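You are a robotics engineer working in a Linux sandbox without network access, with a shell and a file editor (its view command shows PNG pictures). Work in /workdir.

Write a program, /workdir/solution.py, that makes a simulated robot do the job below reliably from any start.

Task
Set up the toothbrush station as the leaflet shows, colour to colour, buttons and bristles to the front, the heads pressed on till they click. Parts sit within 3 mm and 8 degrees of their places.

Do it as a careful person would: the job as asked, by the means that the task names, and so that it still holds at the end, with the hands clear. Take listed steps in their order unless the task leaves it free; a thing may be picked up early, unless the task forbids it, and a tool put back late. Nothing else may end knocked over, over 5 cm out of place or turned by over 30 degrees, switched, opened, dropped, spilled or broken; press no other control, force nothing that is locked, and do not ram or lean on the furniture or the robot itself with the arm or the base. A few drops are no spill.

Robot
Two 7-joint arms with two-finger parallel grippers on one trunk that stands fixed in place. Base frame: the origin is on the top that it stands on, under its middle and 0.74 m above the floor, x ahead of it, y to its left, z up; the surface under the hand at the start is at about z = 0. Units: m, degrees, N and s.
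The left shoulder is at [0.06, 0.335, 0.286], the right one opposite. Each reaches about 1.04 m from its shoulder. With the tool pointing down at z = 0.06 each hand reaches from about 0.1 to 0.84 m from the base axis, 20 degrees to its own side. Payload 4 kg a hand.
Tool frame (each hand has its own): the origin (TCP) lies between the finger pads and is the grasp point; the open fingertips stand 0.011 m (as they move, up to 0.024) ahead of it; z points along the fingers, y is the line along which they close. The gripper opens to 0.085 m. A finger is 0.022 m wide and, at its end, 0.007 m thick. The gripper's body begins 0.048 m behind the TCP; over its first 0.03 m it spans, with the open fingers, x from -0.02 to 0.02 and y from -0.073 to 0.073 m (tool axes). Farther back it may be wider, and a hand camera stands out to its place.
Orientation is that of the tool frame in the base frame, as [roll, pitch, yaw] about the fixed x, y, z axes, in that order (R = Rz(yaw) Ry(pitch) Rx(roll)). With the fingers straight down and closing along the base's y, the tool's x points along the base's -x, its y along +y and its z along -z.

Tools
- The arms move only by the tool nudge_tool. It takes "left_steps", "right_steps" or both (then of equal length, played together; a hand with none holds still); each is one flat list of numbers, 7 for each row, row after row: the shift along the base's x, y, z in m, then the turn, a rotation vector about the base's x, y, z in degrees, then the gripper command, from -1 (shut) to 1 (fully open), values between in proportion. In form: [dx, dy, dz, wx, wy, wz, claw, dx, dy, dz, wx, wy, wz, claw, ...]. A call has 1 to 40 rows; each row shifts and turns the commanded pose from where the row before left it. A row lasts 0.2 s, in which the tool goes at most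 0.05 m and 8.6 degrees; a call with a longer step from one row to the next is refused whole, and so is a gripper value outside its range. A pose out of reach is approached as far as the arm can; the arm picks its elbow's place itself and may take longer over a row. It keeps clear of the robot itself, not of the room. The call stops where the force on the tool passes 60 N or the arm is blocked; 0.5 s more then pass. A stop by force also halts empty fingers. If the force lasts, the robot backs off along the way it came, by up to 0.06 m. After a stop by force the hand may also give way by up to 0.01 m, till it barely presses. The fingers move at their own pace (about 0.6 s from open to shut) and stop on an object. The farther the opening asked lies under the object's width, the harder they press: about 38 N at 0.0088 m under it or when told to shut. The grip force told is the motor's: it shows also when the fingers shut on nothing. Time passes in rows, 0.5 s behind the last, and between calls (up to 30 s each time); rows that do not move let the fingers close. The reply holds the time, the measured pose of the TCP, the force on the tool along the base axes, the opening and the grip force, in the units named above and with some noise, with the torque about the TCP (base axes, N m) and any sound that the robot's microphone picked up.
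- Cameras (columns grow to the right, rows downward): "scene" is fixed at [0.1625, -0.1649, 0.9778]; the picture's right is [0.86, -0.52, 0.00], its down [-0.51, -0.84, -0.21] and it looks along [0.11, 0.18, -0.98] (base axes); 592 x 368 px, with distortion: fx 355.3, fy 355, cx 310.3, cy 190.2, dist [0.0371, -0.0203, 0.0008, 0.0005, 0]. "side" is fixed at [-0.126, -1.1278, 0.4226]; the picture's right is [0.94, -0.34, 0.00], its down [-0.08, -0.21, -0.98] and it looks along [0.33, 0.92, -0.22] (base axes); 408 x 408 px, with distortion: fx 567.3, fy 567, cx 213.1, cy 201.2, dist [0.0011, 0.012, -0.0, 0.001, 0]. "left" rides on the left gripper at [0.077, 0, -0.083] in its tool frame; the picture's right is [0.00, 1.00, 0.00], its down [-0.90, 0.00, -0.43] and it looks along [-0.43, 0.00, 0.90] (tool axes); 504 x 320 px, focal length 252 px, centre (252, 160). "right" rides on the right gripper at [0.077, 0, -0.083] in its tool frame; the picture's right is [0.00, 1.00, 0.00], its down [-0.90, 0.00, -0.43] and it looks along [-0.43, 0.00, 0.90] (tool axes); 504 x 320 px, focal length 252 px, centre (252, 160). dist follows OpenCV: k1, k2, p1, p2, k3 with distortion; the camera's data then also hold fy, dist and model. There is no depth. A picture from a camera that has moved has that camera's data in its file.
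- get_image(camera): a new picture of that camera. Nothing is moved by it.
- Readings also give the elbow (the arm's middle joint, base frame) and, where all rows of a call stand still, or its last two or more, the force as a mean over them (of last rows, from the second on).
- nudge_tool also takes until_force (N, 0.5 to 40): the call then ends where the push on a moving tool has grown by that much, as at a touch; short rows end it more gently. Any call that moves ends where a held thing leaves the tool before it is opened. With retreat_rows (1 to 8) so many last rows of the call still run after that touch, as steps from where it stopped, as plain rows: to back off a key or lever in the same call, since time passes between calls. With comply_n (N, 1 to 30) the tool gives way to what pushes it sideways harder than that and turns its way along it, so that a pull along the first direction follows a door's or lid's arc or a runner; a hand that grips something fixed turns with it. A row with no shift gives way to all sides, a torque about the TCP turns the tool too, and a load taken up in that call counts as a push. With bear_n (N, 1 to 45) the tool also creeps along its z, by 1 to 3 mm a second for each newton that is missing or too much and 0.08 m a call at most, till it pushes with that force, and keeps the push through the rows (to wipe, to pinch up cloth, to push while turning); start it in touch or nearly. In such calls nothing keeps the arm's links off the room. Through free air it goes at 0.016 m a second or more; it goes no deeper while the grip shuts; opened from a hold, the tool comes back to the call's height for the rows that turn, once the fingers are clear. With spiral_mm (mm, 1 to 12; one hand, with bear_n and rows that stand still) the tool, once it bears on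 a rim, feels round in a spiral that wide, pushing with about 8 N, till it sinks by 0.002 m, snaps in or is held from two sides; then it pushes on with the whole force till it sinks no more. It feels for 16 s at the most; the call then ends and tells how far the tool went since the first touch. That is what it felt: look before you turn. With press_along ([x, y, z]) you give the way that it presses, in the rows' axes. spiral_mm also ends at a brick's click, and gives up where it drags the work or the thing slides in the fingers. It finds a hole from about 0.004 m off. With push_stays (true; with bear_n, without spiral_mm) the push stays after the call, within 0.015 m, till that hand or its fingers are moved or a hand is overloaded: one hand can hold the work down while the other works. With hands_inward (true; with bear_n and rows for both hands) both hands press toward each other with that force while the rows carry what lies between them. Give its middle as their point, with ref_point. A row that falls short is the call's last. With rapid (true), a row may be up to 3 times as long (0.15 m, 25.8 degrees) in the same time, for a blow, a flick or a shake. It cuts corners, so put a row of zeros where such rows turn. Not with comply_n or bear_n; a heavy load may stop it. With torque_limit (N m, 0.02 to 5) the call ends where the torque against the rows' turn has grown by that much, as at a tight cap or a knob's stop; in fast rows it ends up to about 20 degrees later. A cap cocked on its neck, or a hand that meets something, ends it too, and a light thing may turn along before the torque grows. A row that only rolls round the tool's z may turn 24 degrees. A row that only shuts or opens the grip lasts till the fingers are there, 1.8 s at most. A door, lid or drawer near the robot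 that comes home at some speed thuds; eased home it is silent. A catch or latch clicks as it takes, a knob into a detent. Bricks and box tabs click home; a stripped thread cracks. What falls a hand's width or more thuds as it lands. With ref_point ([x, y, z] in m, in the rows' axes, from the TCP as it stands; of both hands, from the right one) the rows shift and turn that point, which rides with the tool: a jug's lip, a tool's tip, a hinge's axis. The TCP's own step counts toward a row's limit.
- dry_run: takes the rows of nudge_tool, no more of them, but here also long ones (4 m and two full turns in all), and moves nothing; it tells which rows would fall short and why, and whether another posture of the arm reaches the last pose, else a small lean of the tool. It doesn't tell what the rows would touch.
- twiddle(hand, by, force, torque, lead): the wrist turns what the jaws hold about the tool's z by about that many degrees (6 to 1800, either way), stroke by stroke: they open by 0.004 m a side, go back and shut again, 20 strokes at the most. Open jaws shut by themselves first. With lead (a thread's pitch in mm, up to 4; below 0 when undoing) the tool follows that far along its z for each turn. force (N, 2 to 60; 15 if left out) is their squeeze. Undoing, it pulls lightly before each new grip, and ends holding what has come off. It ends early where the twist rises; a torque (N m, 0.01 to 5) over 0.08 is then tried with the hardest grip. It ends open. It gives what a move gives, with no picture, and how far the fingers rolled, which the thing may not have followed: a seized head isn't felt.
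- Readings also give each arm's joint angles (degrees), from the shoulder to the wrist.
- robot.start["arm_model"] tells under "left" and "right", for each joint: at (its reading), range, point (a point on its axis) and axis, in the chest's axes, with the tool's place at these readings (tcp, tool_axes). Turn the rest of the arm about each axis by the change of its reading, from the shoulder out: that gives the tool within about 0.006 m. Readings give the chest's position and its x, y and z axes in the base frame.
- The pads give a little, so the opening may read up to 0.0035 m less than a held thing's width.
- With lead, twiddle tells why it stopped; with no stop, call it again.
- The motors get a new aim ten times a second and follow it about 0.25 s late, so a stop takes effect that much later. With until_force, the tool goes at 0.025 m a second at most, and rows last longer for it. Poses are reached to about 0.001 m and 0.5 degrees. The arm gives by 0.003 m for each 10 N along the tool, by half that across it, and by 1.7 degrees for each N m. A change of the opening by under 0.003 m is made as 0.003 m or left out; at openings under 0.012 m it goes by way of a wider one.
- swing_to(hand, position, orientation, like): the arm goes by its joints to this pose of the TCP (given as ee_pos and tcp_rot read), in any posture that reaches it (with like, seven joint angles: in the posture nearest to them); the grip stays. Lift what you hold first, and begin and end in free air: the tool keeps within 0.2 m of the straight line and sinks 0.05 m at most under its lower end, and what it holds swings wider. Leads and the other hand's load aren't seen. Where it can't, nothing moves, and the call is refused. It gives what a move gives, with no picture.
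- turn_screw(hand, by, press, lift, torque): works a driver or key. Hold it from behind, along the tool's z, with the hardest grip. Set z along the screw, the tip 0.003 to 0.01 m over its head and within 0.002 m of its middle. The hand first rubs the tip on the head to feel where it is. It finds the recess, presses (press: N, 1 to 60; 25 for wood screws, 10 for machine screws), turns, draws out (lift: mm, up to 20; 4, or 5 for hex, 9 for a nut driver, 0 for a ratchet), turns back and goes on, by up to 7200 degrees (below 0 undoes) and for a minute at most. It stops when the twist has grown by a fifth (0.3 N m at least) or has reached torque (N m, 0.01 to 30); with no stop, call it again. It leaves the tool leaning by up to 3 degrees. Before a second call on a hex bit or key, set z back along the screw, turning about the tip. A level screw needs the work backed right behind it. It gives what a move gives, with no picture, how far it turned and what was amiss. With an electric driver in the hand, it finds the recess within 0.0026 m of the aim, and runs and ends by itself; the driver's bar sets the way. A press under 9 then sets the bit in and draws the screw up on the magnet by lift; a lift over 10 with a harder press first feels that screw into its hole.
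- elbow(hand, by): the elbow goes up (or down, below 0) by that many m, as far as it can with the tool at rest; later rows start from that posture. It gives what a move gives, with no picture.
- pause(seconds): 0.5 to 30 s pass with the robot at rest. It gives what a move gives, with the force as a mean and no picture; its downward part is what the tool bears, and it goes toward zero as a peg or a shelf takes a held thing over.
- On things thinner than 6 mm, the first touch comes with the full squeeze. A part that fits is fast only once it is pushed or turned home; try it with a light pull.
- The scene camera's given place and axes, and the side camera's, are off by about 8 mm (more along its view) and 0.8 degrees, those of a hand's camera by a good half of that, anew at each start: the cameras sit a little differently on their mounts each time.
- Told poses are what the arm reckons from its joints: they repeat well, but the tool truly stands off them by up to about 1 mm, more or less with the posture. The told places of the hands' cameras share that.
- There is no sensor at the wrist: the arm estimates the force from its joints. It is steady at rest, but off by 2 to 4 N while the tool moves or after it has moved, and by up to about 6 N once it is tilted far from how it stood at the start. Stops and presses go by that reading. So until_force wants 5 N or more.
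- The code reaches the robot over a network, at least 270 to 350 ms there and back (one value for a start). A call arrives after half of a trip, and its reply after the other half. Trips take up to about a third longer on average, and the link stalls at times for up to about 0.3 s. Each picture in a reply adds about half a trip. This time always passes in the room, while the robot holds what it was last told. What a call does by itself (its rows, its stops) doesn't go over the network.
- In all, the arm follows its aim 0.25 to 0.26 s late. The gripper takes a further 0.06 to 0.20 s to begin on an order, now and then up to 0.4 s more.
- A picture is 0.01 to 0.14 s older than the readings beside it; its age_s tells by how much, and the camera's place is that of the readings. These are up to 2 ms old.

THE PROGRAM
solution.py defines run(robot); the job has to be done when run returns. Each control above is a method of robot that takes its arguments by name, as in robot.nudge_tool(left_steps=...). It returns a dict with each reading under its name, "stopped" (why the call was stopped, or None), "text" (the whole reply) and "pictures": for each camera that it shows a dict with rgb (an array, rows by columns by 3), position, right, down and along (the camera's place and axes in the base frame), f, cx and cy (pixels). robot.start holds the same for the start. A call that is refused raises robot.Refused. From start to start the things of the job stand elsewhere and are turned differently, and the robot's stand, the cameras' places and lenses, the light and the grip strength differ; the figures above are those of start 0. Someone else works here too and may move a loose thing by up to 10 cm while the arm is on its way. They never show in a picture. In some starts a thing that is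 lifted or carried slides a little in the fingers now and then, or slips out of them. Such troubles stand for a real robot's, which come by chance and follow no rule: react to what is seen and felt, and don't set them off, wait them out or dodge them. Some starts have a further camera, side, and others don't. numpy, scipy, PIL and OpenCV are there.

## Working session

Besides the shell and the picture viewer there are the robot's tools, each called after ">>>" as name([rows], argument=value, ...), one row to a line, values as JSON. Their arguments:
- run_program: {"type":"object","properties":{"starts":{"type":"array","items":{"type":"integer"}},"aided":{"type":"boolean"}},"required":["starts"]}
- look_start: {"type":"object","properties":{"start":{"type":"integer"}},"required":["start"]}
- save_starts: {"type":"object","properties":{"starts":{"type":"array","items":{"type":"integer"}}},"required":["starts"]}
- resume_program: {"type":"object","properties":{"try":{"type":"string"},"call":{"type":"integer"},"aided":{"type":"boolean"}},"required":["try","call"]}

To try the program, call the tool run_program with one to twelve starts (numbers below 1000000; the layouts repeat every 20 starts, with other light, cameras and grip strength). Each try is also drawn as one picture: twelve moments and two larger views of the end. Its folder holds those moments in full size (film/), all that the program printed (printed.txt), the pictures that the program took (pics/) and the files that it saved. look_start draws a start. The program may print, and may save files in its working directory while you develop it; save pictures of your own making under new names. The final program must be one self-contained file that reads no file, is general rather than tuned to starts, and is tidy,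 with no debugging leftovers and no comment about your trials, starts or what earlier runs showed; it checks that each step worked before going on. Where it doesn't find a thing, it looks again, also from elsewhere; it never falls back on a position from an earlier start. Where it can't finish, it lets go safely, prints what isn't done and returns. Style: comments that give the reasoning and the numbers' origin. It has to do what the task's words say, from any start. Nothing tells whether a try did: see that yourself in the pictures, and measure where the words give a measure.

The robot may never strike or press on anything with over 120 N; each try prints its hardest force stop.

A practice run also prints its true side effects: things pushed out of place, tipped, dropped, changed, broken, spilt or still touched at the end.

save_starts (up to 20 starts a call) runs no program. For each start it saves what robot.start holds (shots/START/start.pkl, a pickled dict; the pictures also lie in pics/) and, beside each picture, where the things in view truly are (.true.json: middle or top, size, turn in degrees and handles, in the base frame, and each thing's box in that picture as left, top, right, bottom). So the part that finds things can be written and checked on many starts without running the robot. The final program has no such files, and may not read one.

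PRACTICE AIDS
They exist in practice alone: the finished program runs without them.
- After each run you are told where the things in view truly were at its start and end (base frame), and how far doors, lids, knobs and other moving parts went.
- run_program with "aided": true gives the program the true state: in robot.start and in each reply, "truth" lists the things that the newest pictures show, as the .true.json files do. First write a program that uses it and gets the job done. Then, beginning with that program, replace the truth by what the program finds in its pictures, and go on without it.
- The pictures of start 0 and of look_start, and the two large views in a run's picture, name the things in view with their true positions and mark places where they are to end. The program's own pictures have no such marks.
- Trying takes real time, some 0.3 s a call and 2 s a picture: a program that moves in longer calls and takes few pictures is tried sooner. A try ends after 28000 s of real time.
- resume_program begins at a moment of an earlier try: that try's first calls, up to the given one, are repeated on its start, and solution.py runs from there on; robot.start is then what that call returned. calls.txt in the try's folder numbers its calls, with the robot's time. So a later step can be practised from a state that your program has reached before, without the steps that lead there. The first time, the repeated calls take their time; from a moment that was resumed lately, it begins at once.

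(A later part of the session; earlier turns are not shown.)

```bash
cd /workdir; cat src/c_view*; sed -n 1,260p src/d_parts*
```

```text
# ---------------------------------------------------------------------------------------------
# Pictures
# ---------------------------------------------------------------------------------------------
def chroma(rgb, white):
    """log(R/G) and log(G/B) against white, which shade hardly changes.  The cameras bleach
    highlights, which the inner logarithm undoes; the 12 calms the noise in the dark."""
    level = np.log(-np.log(1 - np.minimum(rgb * white[1] / white + 12, 270) / 280))
    return level[..., :2] - level[..., 1:]


def colour_evidence(rgb, white, colour):
    """How surely each pixel has this colour, from 0 to 1.  The chromas are: board (-0.3, 0.3),
    wood (0.1, 0.2) to (0.45, 0.6), blue (-0.6, -0.85), pink (0.9, -0.3), orange (1.05, 1.0),
    yellow (0.3, 1.6), bristles and sand (-0.35, -0.2).  Each ramp is centred about halfway to the
    neighbouring colour."""
    if colour == 'hole':  # darker than its neighbourhood
        level = rgb.max(axis=2) + 5
        brightest = cv2.GaussianBlur(cv2.dilate(level, np.ones((13, 13))), (0, 0), 2)
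        return 1 - cv2.GaussianBlur(level, (0, 0), 1) / brightest
    red, warm = np.moveaxis(chroma(rgb, white), -1, 0)
    if colour == 'blue':
        return ramp(-warm, 0.15, 0.55) * ramp(-red, -0.3, -0.1)
    if colour == 'pink':
        return ramp(red - warm, 0.2, 0.8) * ramp(red, 0.15, 0.4) * ramp(-warm, -0.3, -0.1)
    if colour == 'orange':
        return ramp(red, 0.48, 0.8) * ramp(warm, 0.2, 0.45) * ramp(red - 0.45 * warm, 0, 0.25)
    if colour == 'yellow':
        return ramp(warm - red, 0.25, 0.55) * ramp(warm, 0.65, 1.0)
    # A head's colours are common ones, so they count only where they stand out from their surroundings.
    # A median over twice a head's width keeps the borders between large areas and wipes out all that is slim.
    around = cv2.medianBlur(rgb.astype(np.uint8), 45).astype(np.float32)
    tint = np.linalg.norm(chroma(rgb, white) - chroma(around, white), axis=-1)
    brighter = (rgb[..., 1] + 12) / (around[..., 1] + 12)
    odd = ramp(np.hypot(tint, 0.4 * np.log(brighter)), 0.08, 0.25)
    if colour == 'cyan':
        cyan = ramp(-red, 0.05, 0.2) * ramp(-warm, -0.12, 0.02) * ramp(warm, -0.6, -0.4)
        lit = ramp(rgb[..., 1] / white[1], 0.12, 0.25)
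        return cyan * odd * lit * ramp(-rgb[..., 0], -225, -205)  # overexposed white looks cool, too
    # The stem is 'pale': in shade it takes on the wood's tint, but it is neither green nor gaudy.
    pale = ramp(np.hypot(red + 0.31, warm - 0.29), 0.12, 0.26) * ramp(-np.hypot(red - 0.05, warm - 0.1), -0.6, -0.45)
    pale *= ramp(rgb[..., 1], 12, 28) * ramp(brighter, 0.36, 0.6)  # its dark shadow has no colour either
    return cv2.morphologyEx((pale * odd).astype(np.float32), cv2.MORPH_OPEN, np.ones((3, 3)))


class View:
    """A picture of a hand camera.  What is hidden, or black in shade, counts as unknown (NaN)."""

    def __init__(self, hand, picture):
        self.hand, self.tool, self.opening = hand, hand.pose, hand.opening
        self.rgb = cv2.GaussianBlur(np.asarray(picture['rgb'], np.float32), (0, 0), 0.6)
        axes = np.array([picture['right'], picture['down'], picture['along']]).T
        self.told = frame(picture['position'], Rotation.from_matrix(axes).as_matrix())
        self.focal = picture['f']
        self.centre = np.array([picture['cx'], picture['cy']]) - 0.5

    def camera(self, mount=None):
        mount = self.hand.mount if mount is None else mount
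        return self.told @ frame(mount[:3], turn(np.degrees(mount[3:])))

    @property
    def eye(self):
        return self.camera()[:3, 3]

    def pixels(self, local):
        return local[..., :2] / np.maximum(local[..., 2:], 1e-3) * self.focal + self.centre

    def project(self, points, mount=None):
        camera = self.camera(mount)
        return self.pixels((points - camera[:3, 3]) @ camera[:3, :3])

    def rays(self, pixels):
        return np.c_[(pixels - self.centre) / self.focal, np.ones(len(pixels))] @ self.camera()[:3, :3].T

    def hidden(self, solids, margin=2):
        """The pixels behind the fingers and behind these convex sets of points."""
        fingers = [carry(self.tool, np.vstack([box_corners(x, y, [z]) for x, y, z in block]))
                   for block in finger_blocks(self.opening)]
        mask = np.zeros(self.rgb.shape[:2], np.uint8)
        for points in fingers + list(solids):
            corners = np.clip(self.project(points), -3000, 3000).round().astype(np.int32)
            cv2.fillConvexPoly(mask, cv2.convexHull(corners), 1)
        return cv2.dilate(mask, np.ones((2 * margin + 1,) * 2, np.uint8)) > 0

    def evidence(self, colour, solids=()):
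        found = colour_evidence(self.rgb, self.hand.white, colour).astype(np.float32)
        black = cv2.erode(self.rgb.max(axis=2), np.ones((3, 3))) < 14
        found[self.hidden(solids) | (black & (colour not in ('hole', 'pale')))] = np.nan
        return found


def sample(image, pixels):
    """Bilinear values at an (n x m x 2) array of pixels; NaN outside of the picture."""
    pixels = np.clip(pixels, -9, 9999).astype(np.float32)
    return np.vstack([cv2.remap(image, part, None, cv2.INTER_LINEAR, borderValue=(np.nan,) * 4)
                      for part in np.array_split(pixels, len(pixels) // 30000 + 1)])


# ---------------------------------------------------------------------------------------------
# The station.  Its frame: origin on the table under its middle, -x to the front.
# ---------------------------------------------------------------------------------------------
BOARD_TOP, SOCKET_FLOOR, STATION_TOP = 0.009, 0.017, 0.033
SOCKETS = {'blue': 0.068, 'orange': 0.016, 'pink': -0.036}  # y of each colour's socket
TIMER_HOLE, HOLE_RADIUS = -0.084, 0.0122
FRAME_HALF = np.array([0.0166, 0.0186])  # outer edge of the 4 mm wide coloured frames
FRAME_TINTS = np.array([[-0.41, -0.91], [0.78, 0.62], [0.93, -0.35]])  # their directions in log(R/G), log(G/B)


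def frame_edges(count):
    """Points on the outer edges of the three coloured frames, and their outward normals."""
    along = np.linspace(-0.75, 0.75, count)
    places = [(side, t) for side in (-1, 1) for t in along] + [(t, side) for side in (-1, 1) for t in along]
    normals = np.c_[np.trunc(places), np.zeros(4 * count)]
    points = [np.c_[places * FRAME_HALF + [0, y], np.full(4 * count, STATION_TOP)] for y in SOCKETS.values()]
    return np.array(points), np.array([normals] * 3)


def station_pose(x, y, yaw):
    return frame(np.stack(np.broadcast_arrays(x, y, 0.0), axis=-1), turn_z(yaw))


def match_station(view, guess, reach, step, yaws, solids=()):
    """Search a grid round the guess (x, y, yaw) for the three frames.  Each is judged against the
    white beside it, so that the camera's colour cast need not be known yet."""
    points, normals = frame_edges(2)
    rgb = view.rgb + 12
    white = ramp(rgb.min(axis=2) / rgb.max(axis=2), 0.58, 0.7) * ramp(rgb[..., 1] / view.hand.white[1], 0.25, 0.45)
    image = np.dstack([np.log(rgb[..., :2] / rgb[..., 1:]), white]).astype(np.float32)
    image[view.hidden(solids)] = np.nan
    x, y = combinations(*[spaced(-reach, reach, step)] * 2)
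    best = (0.0, guess)
    for yaw in guess[2] + np.array(yaws, float):
        poses, match = station_pose(guess[0] + x, guess[1] + y, yaw), 0
        for tint, p, n in zip(FRAME_TINTS, points, normals):
            inside, outside = (sample(image, view.project(carry(poses, p + way * n))) for way in (-0.002, 0.004))
            change = (inside - outside)[..., :2]
            along, off = change @ tint, abs(change @ [tint[1], -tint[0]])
            match += np.nan_to_num(ramp(along - off, 0.07, 0.35) * outside[..., 2]).mean(axis=1) / len(FRAME_TINTS)
        i = match.argmax()
        if match[i] > best[0]:
            best = (match[i], np.array([guess[0] + x[i], guess[1] + y[i], yaw]))
    return best


def measure_edges(view, station, solids, hole):
    """Find the frames' outer edges, and with hole also the rim of the timer's hole, within 3 pixels of
    where this station pose puts them.  The inside may be hidden, since a handle there is coloured as
    well.  Returns the model points that were found, their pixels and the edge normals in the picture."""
    points, normals = (a.reshape(-1, 3) for a in frame_edges(9))
    if hole:
        radial = turn_z(np.arange(0, 360, 5))[:, :, 0]
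        points = np.vstack([points, HOLE_RADIUS * radial + [0, TIMER_HOLE, STATION_TOP]])
        normals = np.vstack([normals, radial])
    pose = station_pose(*station)
    at, outside, beside = (view.project(carry(pose, points + 0.001 * shift))
                           for shift in (0, normals, np.cross(normals, UP)))
    across = (beside - at)[:, ::-1] * [1, -1]
    across *= (np.sign(np.sum(across * (outside - at), axis=1)) / np.linalg.norm(across, axis=1))[:, None]
    level = view.rgb / view.hand.white
    whiteness = (level.min(axis=2) - 0.7 * level.max(axis=2)).astype(np.float32)  # any colour is low
    offsets = np.arange(-3.75, 3.8, 0.25)
    lines = at[:, None] + offsets[:, None] * across[:, None]
    profile, hidden = sample(whiteness, lines), sample(view.hidden(solids).astype(np.float32), lines[:, offsets >= 0])
    rise, offsets = np.nan_to_num(profile[:, 6:] - profile[:, :-6]), offsets[3:-3]
    peak = rise.max(axis=1, keepdims=True)
    weight = np.clip(rise - 0.6 * peak, 0, None) * (abs(offsets - offsets[rise.argmax(axis=1), None]) < 1.6)
    shift = weight @ offsets / (weight.sum(axis=1) + 1e-9)
    found = (peak[:, 0] > 0.07) & np.isfinite(profile).all(axis=1) & ~hidden.any(axis=1)
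    return points[found], (at + shift[:, None] * across)[found], across[found]


def fit_station(views, guesses, calibrate, solids=(), hole=False):
    """The station's (x, y, yaw) from the frames' edges, and with calibrate also the mount of
    the camera.  Blur moves every edge outward alike, which is one more unknown."""
    hand = views[0].hand
    start = np.mean(guesses, axis=0)
    unknowns = np.r_[start, 0.0, hand.mount if calibrate else []]
    for _ in range(3):
        edges = [measure_edges(view, guess, solids, hole) for view, guess in zip(views, guesses)]

        def residuals(u):
            mount = u[4:] if calibrate else hand.mount
            errors = [np.sum((view.project(carry(station_pose(*u[:3]), points), mount) - at) * across, axis=1) + u[3]
                      for view, (points, at, across) in zip(views, edges)]
            # Mounts are told to about 4 mm and 0.45 degrees, guesses to 10 mm and 3; that counts as 0.3 pixels.
            doubts = np.r_[mount / np.repeat([0.004, 0.008], 3), (u[:3] - start) / [0.01, 0.01, 3]]
            return np.concatenate(errors + [u[3:4], 0.3 * doubts])

        scale = np.array([1e-3, 1e-3, 0.3, 1] + [1e-3] * 6)[:len(unknowns)]
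        unknowns = least_squares(residuals, unknowns, loss='soft_l1', f_scale=0.4, x_scale=scale).x
        guesses = [unknowns[:3]] * len(views)
        if calibrate:
            hand.mount = unknowns[4:]
    return unknowns[:3], int(np.sum(abs(residuals(unknowns)[:-10]) < 0.7))


def station_white(view, station):
    points, normals = (a.reshape(-1, 3) for a in frame_edges(5))
    around = carry(station_pose(*station), points + 0.006 * normals)
    return np.nanmedian(sample(view.rgb, view.project(around)[None])[0], axis=0)


# ---------------------------------------------------------------------------------------------
# The parts.  Their frames: origin in the middle, z up as they finally stand, -x to the front.
# ---------------------------------------------------------------------------------------------
class Piece:
    """A column with rounded-rectangle sections (z, x of the middle, flat x, flat y, radius)."""

    def __init__(self, colour, sections, samples=6, ends=(-1, 1)):
        self.colour, self.ends, self.sections = colour, ends, np.array(sections, float)
        low, high = self.sections[[0, -1], 0]
        self.sides = self.at(low + (high - low) * (np.arange(samples) + 0.5) / samples)
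        around = np.linspace(0, 2 * np.pi, 36, endpoint=False)[:, None]
        self.hull = self.rim(self.sections, around[::3]).reshape(-1, 3)
        dense = self.at(np.linspace(low, high, int((high - low) / 0.002) + 2))
        filled = np.vstack([dense] + [self.sections[[0, -1]] * [1, 1, k, k, k] for k in (0.2, 0.5, 0.75)])
        self.skin = self.rim(filled, around).reshape(-1, 3)

    def at(self, heights):
        return np.stack([np.interp(heights, self.sections[:, 0], column) for column in self.sections.T], axis=-1)

    @staticmethod
    def rim(sections, angles):
        """The points of these sections where the surface faces these azimuths."""
        z, x, flat_x, flat_y, radius = sections.T
        cos, sin = np.cos(angles), np.sin(angles)
        return np.stack(np.broadcast_arrays(x + flat_x * np.tanh(4 * cos) + radius * cos,
                                            flat_y * np.tanh(4 * sin) + radius * sin, z), axis=-1)

    def outline(self, eyes):
        """The outline seen from each eye (part frame): its points and their outward directions."""
        x, y, z = (eyes - [self.sides[0, 1], 0, 0]).T[..., None]
        facing = np.arctan2(y, x)
        half = np.arccos(np.minimum(1, self.sides[:, 4].mean() / np.hypot(x, y)))
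        arc, count = np.linspace(-0.85, 0.85, 7), len(self.sides)
        angles = [np.repeat(facing + half, count, axis=1), np.repeat(facing - half, count, axis=1)]
        sections, lengthwise = [self.sides, self.sides], [np.zeros(2 * count)]
        for end in self.ends:  # of an end that faces the eye the far rim is the outline, else the near
            section = self.sections[-1 if end > 0 else 0]
            angles.append(np.where(end * (z - section[0]) > 0, facing + np.pi + (np.pi - half) * arc,
                                   facing + half * arc))
            sections.append(np.tile(section, (len(arc), 1)))
            lengthwise.append(np.full(len(arc), 0.7 * end))
        angles, lengthwise = np.hstack(angles), np.concatenate(lengthwise)
        radial = np.sqrt(1 - lengthwise ** 2)
        outward = np.stack(np.broadcast_arrays(radial * np.cos(angles), radial * np.sin(angles), lengthwise), axis=-1)
        return self.rim(np.vstack(sections), angles), outward


def rod(colour, low, high, radius):
    return Piece(colour, [(low, 0, 0, 0, radius), (high, 0, 0, 0, radius)], 2)


def stretch(low, high):
    return np.outer(np.arange(low + 0.0005, high, 0.001), UP)


class Hold:
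    """Where the pads may take a part: a line of points 1 mm apart, and the part's width there.  The
    centres lie along the z of the axes, the azimuths are those of the jaws about it (0: closing along
    y).  Only a final hold fixes the part in the fingers well enough to put it in its place."""

    def __init__(self, line, width, centres, azimuths=range(0, 360, 15), cost=0.0, final=True, axes=np.eye(3)):
        self.line, self.width, self.centres, self.azimuths = line, width, centres, azimuths
        self.cost, self.final, self.axes = cost, final, axes


def endwise(radius, length, cost):
    """A hold by both end faces, within this radius of the axis."""
    circle = turn_z(np.arange(0, 360, 8)) @ [radius, 0, 0]
    return Hold(circle, length, (0,), (0, 180), cost, final=False, axes=turn([90, 0, 0]))


class Part:
    """A kind of part tells:
    marks      which way round it is: (colour, points, weight, the side they show from or None)
    clue       what gives it away if its own colour is a common one: (colour, points)
    entry      how far it sinks from the first rim that it can meet to its seat
    slack      how far over its seat it may be let go; proud: how far over it it rests till it is pressed
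    most_lean  how far the tool may lean while it puts the part there
    bites      how far the fingertips may reach past a hold's centre; shifts: the same across the pads
    grip       how much of its axis the pads should cover; keep_off: the stretch that they must not
    """
    marks, shifts, slack, proud = (), (0,), 0.0, 0.0
    clue = keep_off = stand = rests_on = None
    round = reversible = socketed = False

    def __init__(self, name, pieces):
        self.name, self.pieces = name, pieces
        self.skin = np.vstack([piece.skin for piece in pieces])
        self.hull = np.vstack([piece.hull for piece in pieces])
        self.pose, self.seat = None, None  # None while it is lost; its place in the station's frame
        self.last_seen, self.views = np.array([0.25, 0.0, 0.0]), []
        self.on_shaft = False  # whether it may be on its shaft
        self.pressed, self.done, self.tries = False, False, 0
        self.bad_picks, self.slides = [], []  # tool poses that are not to be used again

    def solids(self):
        return [carry(self.pose, piece.hull) for piece in self.pieces]

    def underside(self, poses):
        """How far the lowest point lies under the middle."""
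        return -np.min(poses[..., 2, :3] @ self.hull.T, axis=-1)


class Handle(Part):
    socketed = True
    entry, most_lean, bites, grip = 0.016, 20, (0.012, 0.007), 0.015
    keep_off = stretch(0, 0.02)  # the button must not be pressed
    holds = [Hold(stretch(-0.06, 0.046), 0.027, (0.042, 0.039, -0.015, -0.03, -0.045), (0, 180)),
             Hold(stretch(-0.06, 0.046), 0.023, (0.042, 0.039, -0.015, -0.03, -0.045), (90, 270), cost=0.6),
             Hold(stretch(-0.06, 0.046), 0.027, (0.039, -0.015, -0.04), cost=2.0, final=False)]
    stand = box_corners((-0.018, 0.018), (-0.02, 0.02), [0.023])

    def __init__(self, colour):
        radii = (-0.075, 0.007), (-0.06, 0.0083), (0.04, 0.008), (0.0505, 0.0065)
        body = [(z, 0, 0.0032, 0.0052, radius) for z, radius in radii]
        super().__init__(colour + ' handle', [Piece(colour, body, 12), rod(None, 0.05, 0.075, 0.0025)])
        self.seat = np.array([0, SOCKETS[colour], SOCKET_FLOOR + 0.075])
        # The white button is 11 mm wide; points just in and just out of its sides tell the handle's turn.
        self.marks = [(colour, box_corners([-0.0115], sides, (0.004, 0.009, 0.014)), weight, (-1, 0, 0))
                      for sides, weight in (((-0.0047, 0, 0.0047), -0.5), ((-0.0064, 0.0064), 0.3))]


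class Ring(Part):
    round = reversible = True
    entry, most_lean, bites, grip = 0.024, 55, (0.007, 0.004), 0.007
    shifts, slack = (0, -0.004, 0.004, -0.007, 0.007), 0.008  # the pads are wider than it
    holds = [Hold(stretch(-0.0045, 0.0045), 0.0185, (0,)),
             endwise(0.007, 0.009, cost=1.0)]  # when it stands on edge
    # The outline is nearly round from most sides; the hole's place in it tells the tilt.
    marks = [('hole', np.outer([0.003 * face], UP), 0.8, face * UP) for face in (-1, 1)]

    def __init__(self, colour, handle):
        super().__init__(colour + ' ring', [rod(colour, -0.0045, 0.0045, 0.0095)])
        self.rests_on, self.seat = handle, handle.seat + (0.051 + 0.0045) * UP


class Head(Part):
    entry, proud, most_lean, bites, grip = 0.015, 0.009, 10, (0.008, 0.004), 0.012
    holds = [Hold(stretch(0.014, 0.034) - [0.003, 0, 0], 0.011, (0.022,), (0, 180)),  # flat sides, which square it up
             Hold(stretch(-0.034, -0.008), 0.0135, (-0.026, -0.02, -0.014), cost=0.3, final=False),
             endwise(0.0005, 0.07, cost=2.5)]
    clue = 'cyan', box_corners((-0.011, -0.008, -0.005), (-0.003, 0, 0.003), (0.017, 0.023, 0.029))  # the bristles
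    marks = [(*clue, 0.2, None)]
    stand = box_corners((-0.005, 0.005), (-0.005, 0.005), [0.023])

    def __init__(self, handle, ring):
        stem = [(z, 0, 0, 0, r) for z, r in ((-0.035, 0.0072), (-0.014, 0.0072), (0, 0.006), (0.012, 0.004))]
        brush = [(z, -0.005, 0.006, 0.0035, 0.002) for z in (0.014, 0.034)]
        super().__init__('head for the ' + handle.name,
                         [Piece('pale', stem, 8, ends=(-1,)), Piece('pale', brush, 4, ends=(1,))])
        self.rests_on, self.seat = ring, ring.seat + (0.0045 + 0.035) * UP


class Timer(Part):
    round = socketed = True
    entry, most_lean, bites, grip = 0.016, 65, (0.02, 0.012, 0.007), 0.007
    holds = [Hold(stretch(0.030, 0.038), 0.0235, (0.034,)),
             Hold(stretch(-0.038, -0.019), 0.0235, (-0.028,), cost=0.5, final=False),
             Hold(stretch(-0.019, 0.030), 0.0225, (0.02, 0.005), cost=1.5)]
    marks = [('cyan', np.outer((-0.016, -0.013, -0.010), UP), 0.1, None)]  # the sand

    def __init__(self):
        foot = Piece('yellow', [(z, 0, 0, 0, 0.012) for z in (-0.038, -0.019)], 3, ends=(-1,))  # sand hides its top
        super().__init__('sand timer', [foot, rod('yellow', 0.030, 0.038, 0.012), rod(None, -0.019, 0.030, 0.011)])
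        self.seat = np.array([0, TIMER_HOLE, SOCKET_FLOOR + 0.038])


# ---------------------------------------------------------------------------------------------
# The room as a height map
# ---------------------------------------------------------------------------------------------
TALL = 1.0  # what can't be passed over
TABLE_BACK = -0.1  # x of the table's edge behind the robot


class Relief:
    CELL, CORNER, SIZE = 0.002, np.array([-0.2, -0.8], np.float32), (550, 800)

    def __init__(self, heights=None):
        self.heights = np.zeros(self.SIZE, np.float32) if heights is None else heights
        self.x, self.y = (self.CORNER[i] + self.CELL * np.arange(self.SIZE[i]) for i in (0, 1))

    def cells(self, points):
        index = ((points[..., :2] - self.CORNER) / self.CELL + 0.5).astype(np.int32)
        return np.clip(index[..., 0], 0, self.SIZE[0] - 1), np.clip(index[..., 1], 0, self.SIZE[1] - 1)

    def height(self, points):
        return self.heights[self.cells(points)]

    def gap(self, poses, points):
        """For each pose, the least height of these points over what stands under them."""
        if poses.ndim > 2 and poses[..., 0, 0].size > 500:  # in batches, to spare memory
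            flat = poses.reshape(-1, 4, 4)
            return np.concatenate([self.gap(flat[i:i + 500], points)
                                   for i in range(0, len(flat), 500)]).reshape(poses.shape[:-2])
        world = carry(poses.astype(np.float32), points.astype(np.float32))
        return np.min(world[..., 2] - self.height(world), axis=-1)

    def within(self, corners):
        outline = cv2.convexHull(np.stack(self.cells(corners)[::-1], axis=-1))
        return cv2.fillConvexPoly(np.zeros(self.SIZE, np.uint8), outline, 1) > 0

    def add_block(self, corners):
        np.maximum(self.heights, self.within(corners) * np.float32(corners[:, 2].max()), out=self.heights)

    def add_points(self, points):
        np.maximum.at(self.heights, self.cells(points), points[:, 2])

    def clearance(self, low, high):
        """A map of the distance to the nearest place whose height is not within this range."""
        within = (self.heights > low) & (self.heights < high)
        return Relief(cv2.distanceTransform(within.astype(np.uint8), cv2.DIST_L2, 5) * self.CELL)

    def widened(self, margin):
        size = 2 * round(margin / self.CELL) + 1
        return Relief(cv2.dilate(self.heights, cv2.getStructuringElement(cv2.MORPH_ELLIPSE, (size, size))))


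def pillar(x, y, radius, top):
    return rod(None, 0, top, radius * 1.03).hull + [x, y, 0]


class Scene:
    """What is known of the room.  The station stands loose on the board and may be shifted."""
    BOARD = box_corners((-0.13, 0.15), (-0.33, 0.33), [BOARD_TOP])
    STATION = box_corners((-0.045, 0.045), (-0.108, 0.108), [STATION_TOP])
    ROBOT = [pillar(0.06, 0.335, 0.048, TALL), pillar(0.06, -0.335, 0.048, TALL),  # the arms' feet
             pillar(0, 0, 0.052, 0.06), box_corners((-0.09, 0.073), (-0.032, 0.032), [0.105]),  # the mast's foot
             box_corners((-0.2, 0.025), (-0.025, 0.025), [TALL])]

    def __init__(self):
        self.handles = [Handle(colour) for colour in ('pink', 'orange', 'blue')]
        self.rings = [Ring(handle.pieces[0].colour, handle) for handle in self.handles]
        self.heads = [Head(handle, ring) for handle, ring in zip(self.handles, self.rings)]
        self.timer = Timer()
        self.parts = self.handles + self.rings + self.heads + [self.timer]
        self.station = None  # x, y, yaw
        self.board = None  # its frame is the station's at the start
        self.stands = []  # the handles' holders and the heads' pegs
        self.leaflet, self.wall = None, None  # x of the leaflet's foot, y of the wall on the left

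    @property
    def frame(self):
        return station_pose(*self.station)

    def set_station(self, station):
        if self.station is None:
            # The leaflet's foot stands at least 15 mm behind the board, the wall 0.26 m beside it.
            self.board, self.leaflet, self.wall = station_pose(*station), station[0] + 0.165, station[1] + 0.59
        else:
            shift = station_pose(*station) @ np.linalg.inv(self.frame)
            for part in self.parts:
                if part.pose is not None and self.ground().height(part.pose[:3, 3]) > BOARD_TOP + 0.001:
                    part.pose = shift @ part.pose
        self.station = np.array(station)

    def goal(self, part):
        return self.frame @ frame(part.seat)

    def ground(self):
        """What things can lie on."""
```

```bash
cd /workdir; sed -n 260,482p src/d_parts*
```

```text
        """What things can lie on."""
        relief = Relief()
        relief.add_block(carry(self.board, self.BOARD))
        relief.add_block(carry(self.frame, self.STATION))
        return relief

    def relief(self, without=()):
        relief = self.ground()
        for block in self.ROBOT + self.stands:
            relief.add_block(block)
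        x, y = relief.x, relief.y
        foot = np.full(len(y), self.leaflet)
        for part in self.parts:  # where a part has rolled beyond that, the leaflet stands farther back
            if part.pose is not None and part.pose[2, 3] < 0.02:
                beyond = carry(part.pose, part.hull)[:, 0].max() + 0.004
                foot = np.maximum(foot, beyond * (abs(y - part.pose[1, 3]) < 0.1))
        leaflet = np.clip((x[:, None] - foot) * 1.9, 0, 0.275)  # 0.265 m high, leaning back by 30 degrees
        relief.heights += leaflet * (abs(y - self.board[1, 3]) < 0.34)
        relief.heights[x > self.leaflet + 0.2] = relief.heights[:, y > self.wall] = TALL
        for part in self.parts:
            if part.pose is not None and part not in without:
                relief.add_points(carry(part.pose, part.skin))
        return relief

    def solids(self, without=()):
        return [solid for part in self.parts if part.pose is not None and part not in without
                for solid in part.solids()]

    def lookalikes(self, colour):
        """The station's own marks of a colour: the socket's frame and the label in front."""
        if colour not in SOCKETS:
            return []
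        x, y = FRAME_HALF
        strips = [box_corners(*ranges, [STATION_TOP]) for side in (-1, 1) for ranges in
                  (((side * x, side * (x - 0.004)), (-y, y)), ((-x, x), (side * y, side * (y - 0.004))))]
        label = box_corners([-0.045], (-0.012, 0.012), (0.012, 0.028))
        return [carry(self.frame, corners + [0, SOCKETS[colour], 0]) for corners in strips + [label]]


# ---------------------------------------------------------------------------------------------
# Finding a part's pose in pictures
# ---------------------------------------------------------------------------------------------
# Spreads of a pose search: shift (m) and turn along x, y, z, and the turn about the part's axis.
FREE = np.array([0.004, 0.004, 0.004, 8, 8, 8, 25])
LEVEL = np.array([0.001, 0.001, 0.001, 0, 0, 2, 10])
RESTING = np.array([0.0015, 0.0015, 0, 0, 0, 2, 10])
SHIFTED = np.array([0.0015, 0.0015, 0, 0, 0, 0, 0])
NEUTRAL = 0.3  # what a hidden bit of outline is worth
CONVINCING = 0.5
SEAT_REACH = 0.008  # nothing but its socket, hole or shaft can hold a part this near to its place


class Finder:
    """Rates poses of a part: its colour should lie just inside of its outline, not just outside."""

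    def __init__(self, scene, part, views):
        self.part, self.views, self.ground, self.goal = part, views, scene.ground(), scene.goal(part)
        self.random = np.random.default_rng(0)
        colours = {piece.colour for piece in part.pieces if piece.colour} | {mark[0] for mark in part.marks}
        others = scene.solids(without=[part])
        self.evidence = [{colour: view.evidence(colour, others + scene.lookalikes(colour)) for colour in colours}
                         for view in views]
        self.cover, self.others = scene.relief(without=scene.parts), scene.relief(without=[part])
        self.floor = Relief(cv2.erode(self.ground.heights, np.ones((5, 5))))  # no part lies deeper than this
        for y in [*SOCKETS.values(), TIMER_HOLE]:
            self.floor.heights[self.floor.within(carry(scene.frame, pillar(0, y, 0.02, 0)))] = SOCKET_FLOOR

    def rate(self, poses, band=0.0012):
        """Per pose: the score, the mean contrast along the visible outline (1 at best), and how
        much outline is visible (in whole views).  band is how far from the outline to look."""
        score, contrast, visible = np.zeros((3, len(poses)))
        for view, evidence in zip(self.views, self.evidence):
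            local = np.linalg.inv(view.camera()) @ poses
            eyes = -np.einsum('nij,ni->nj', local[:, :3, :3], local[:, :3, 3])
            width = np.maximum(band, 1.5 * local[:, 2, 3] / view.focal)[:, None, None]
            values = []
            for piece in (piece for piece in self.part.pieces if piece.colour):
                points, outward = piece.outline(eyes)
                inside, outside = (sample(evidence[piece.colour], view.pixels(carry(local, points + shift * outward)))
                                   for shift in (-width, width))
                world = carry(poses, points)
                cover = self.cover.height(world)
                sunk = (world[..., 2] < cover - 0.002) & (cover < 0.04) & self.part.socketed & (poses[:, 2:3, 2] > 0.9)
                values.append(np.where(sunk, np.nan, inside - outside))
            values = np.hstack(values)
            contrast += np.nansum(values, axis=1) / values.shape[1]
            visible += np.isfinite(values).mean(axis=1)
            for colour, points, weight, normal in self.part.marks:
                agrees = np.nan_to_num(sample(evidence[colour], view.pixels(carry(local, points))) - 0.4).mean(axis=1)
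                shows = 1 if normal is None else ramp(eyes @ normal / np.linalg.norm(eyes, axis=1), 0.15, 0.4)
                score += weight * agrees * shows
        buried = np.clip(-self.floor.gap(poses, self.part.hull) - 0.002, 0, None)
        score += contrast - NEUTRAL * visible - 100 * buried
        return score, contrast / (visible + 1e-9), visible

    def refine(self, pose, spread, band=0.0012, rounds=10, count=140):
        """Cross-entropy search: draw poses, and draw the next ones like the best of them."""
        def varied(changes):
            axes = turn(changes[:, 3:6]) @ pose[:3, :3] @ turn_z(changes[:, 6] * (not self.part.round))
            return frame(pose[:3, 3] + changes[:, :3], axes)

        mean, covariance = np.zeros(7), np.eye(7)
        for _ in range(rounds):
            draws = self.random.multivariate_normal(mean, covariance, count)
            best = draws[np.argsort(-self.rate(varied(draws * spread), band)[0])[:count // 7]]
            covariance = 0.25 * covariance + 0.75 * (best - mean).T @ (best - mean) / len(best)
            mean = best.mean(axis=0)
        return varied(mean[None] * spread)[0]

    def best_of(self, poses, handicap=0.0):
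        return poses[int(np.argmax(self.rate(np.array(poses))[0] - handicap))]

    def polish(self, pose):
        """Fit closely, trying the ways round that look alike, and prefer the pose in which the
        part would rest: upright or lying, and on the ground.  A tilt counts only if something
        props it; a ring's shows poorly, so it has to fit much better."""
        part = self.part
        pose = self.refine(pose, FREE * 0.5, 0.002, 6)
        turns = [0] if part.round else [0, 90, 180, 270]
        flips = [0] if part.reversible or pose[2, 2] > 0.9 else [0, 180]
        middle = -0.012 * isinstance(part, Handle) * UP  # of what is coloured
        ways = [pose @ frame(middle) @ frame(-turn([flip, 0, 0]) @ middle, turn([flip, 0, 0]) @ turn_z(spin))
                for flip in flips for spin in turns]
        pose = self.refine(self.best_of([self.refine(way, FREE * 0.4, 0.002, 4) for way in ways]), FREE * 0.2)
        if part.reversible and pose[2, 2] < 0:
            pose = pose @ frame([0, 0, 0], turn([180, 0, 0]))
        tilt = angle_between(pose[:3, 2], UP)
        ideal = 90 * round(tilt / 90)
        around = part.skin[::3] + 0.004 * unit(part.skin[::3])
        propped = np.ptp(self.others.height(carry(pose, around))) > 0.004
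        level = frame(pose[:3, 3], turn(unit(upright_turn(pose[:3, 2]) + 1e-9) * (ideal - tilt)) @ pose[:3, :3])
        spread = np.ones(7)
        if ideal == 90 and not part.round:  # on one of its faces, and tipped until both ends bear
            spin, spread[6] = np.degrees(np.arctan2(level[2, 1], level[2, 0])), 0
            tips = frame(level[:3, 3], turn(np.outer(spaced(-10, 10, 1), np.cross(UP, level[:3, 2]))) @ level[:3, :3])
            faces = [tips @ frame([0, 0, 0], turn_z(spin + face)) for face in turns]
            rests = [self.grounded(face[part.underside(face).argmin()]) for face in faces]
            level = self.best_of([self.refine(rest, RESTING * spread, 0.002, 4) for rest in rests])
        handicap = [np.inf if not propped and (ideal > 0 or tilt > 10) else 0.2 if part.reversible else 0.1, 0.07, 0]
        fits = [pose, self.refine(level, LEVEL * spread), self.refine(self.grounded(level), RESTING * spread)]
        return self.best_of(fits, np.array(handicap) * len(self.views))

    def grounded(self, pose):
        return raised(pose, -self.floor.gap(pose, self.part.hull))

    def guesses(self, spots, count):
        """Random resting poses that put one of these spots (colour, points) on a blob of its colour."""
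        part, random, poses = self.part, self.random, []
        for view, evidence in zip(self.views, self.evidence):
            for colour, points in spots:
                blobs = (np.nan_to_num(evidence[colour]) > 0.5).astype(np.uint8)
                labels = cv2.connectedComponents(blobs)[1]
                v, u = np.nonzero(blobs if colour == 'cyan' else cv2.erode(blobs, np.ones((2, 2), np.uint8)))
                rays = view.rays(np.c_[u, v])
                depth = cv2.distanceTransform(blobs, cv2.DIST_L2, 3)[v, u] ** 2  # the middles count most
                weight = depth / np.bincount(labels[v, u], depth)[labels[v, u]] ** 0.75
                weight *= self.cover.height(view.eye + rays * (0.03 - view.eye[2]) / rays[:, 2:]) < 0.3
                if weight.sum() == 0:
                    continue
                n = count // len(self.views) // len(spots)
                rays = rays[random.choice(len(rays), n, p=weight / weight.sum())]
                tilt = np.choose(random.choice(3, n, p=(0.25, 0.55, 0.2)), [0, 90, random.uniform(0, 110, n)])
                axes = (turn_z(random.uniform(0, 360, n)) @ turn(np.outer(tilt, [0, 1, 0]))
                        @ turn_z(random.uniform(0, 360, n)))
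                arm = np.einsum('nij,nj->ni', axes, points[random.integers(len(points), size=n)])
                over_ground = part.underside(axes) + arm[:, 2]
                ground = BOARD_TOP
                for _ in range(2):
                    place = view.eye + rays * ((ground + over_ground - view.eye[2]) / rays[:, 2])[:, None] - arm
                    ground = self.ground.height(place)
                poses.append(frame(place, axes)[(self.cover.height(place) < 0.06) & (rays[:, 2] < -0.3)])
        return np.concatenate(poses) if poses else np.zeros((0, 4, 4))

    def convincing(self, pose):
        """Whether the part shows well at this pose and could be at rest there, on the ground or on
        its shaft.  That rules out its picture on the leaflet."""
        part, place = self.part, pose[:3, 3]
        _, contrast, visible = self.rate(pose[None], 0.002)
        borne = self.ground.gap(pose, part.hull) < 0.004 or np.linalg.norm(place - self.goal[:3, 3]) < 0.015
        clue = 1.0 if part.clue is None else max(
            np.nan_to_num(sample(evidence[part.clue[0]], view.project(carry(pose[None], part.clue[1])))).mean()
            for view, evidence in zip(self.views, self.evidence))
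        # The clue may be turned away or bleached; a clear outline in two pictures makes up for it.
        revealed = clue > 0.2 or (visible[0] > 1.3 and contrast[0] + clue > 0.72)
        return (contrast[0] > CONVINCING and visible[0] > 0.7 and borne and revealed and
                place[0] > TABLE_BACK and self.cover.height(place) < 0.05)

    def gone(self, pose, enough=0.8):
        """Whether the pictures show enough of this place to tell that the part isn't there."""
        _, contrast, visible = self.rate(pose[None], 0.003)
        return contrast[0] < 0.3 and visible[0] > enough

    def find(self, start):
        """The part's pose near this one, or elsewhere if that fits clearly better; else None."""
        pose = self.polish(self.refine(start, FREE * 0.7, 0.003, 5))
        if not self.convincing(pose):
            return self.search()
        seated = np.linalg.norm(pose[:3, 3] - self.goal[:3, 3]) < SEAT_REACH  # half hidden there, it scores low
        other = None if seated else self.search()
        return pose if other is None else self.best_of([pose, other], np.array([0, 0.1 * len(self.views)]))

    def search(self):
        """The part's pose wherever these pictures show it, else None."""
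        pose = self.search_from([self.part.clue]) if self.part.clue else None
        spots = [(piece.colour, piece.sides[:, [1, 2, 0]] * [1, 0, 1]) for piece in self.part.pieces if piece.colour]
        return self.search_from(spots) if pose is None else pose

    def search_from(self, spots):
        poses = self.guesses(spots, 8000)
        if len(poses) == 0:
            return None
        score, _, visible = self.rate(poses, 0.004)
        poses = poses[np.argsort(-(score + 0.2 * visible * (score > -0.2 * visible)))[:400]]
        starts = []
        while len(poses) and len(starts) < 8:
            starts.append(self.refine(poses[0], FREE, 0.003, 7, 100))
            alike = abs(poses[:, :3, 2] @ poses[0, :3, 2]) > 0.85
            poses = poses[~(alike & (np.linalg.norm(poses[:, :3, 3] - poses[0, :3, 3], axis=1) < 0.02))]
        starts = np.array(starts)[np.argsort(-self.rate(np.array(starts), 0.002)[0])[:3]]
        poses = [pose for pose in map(self.polish, starts) if self.convincing(pose)]
        return self.best_of(poses) if poses else None
```

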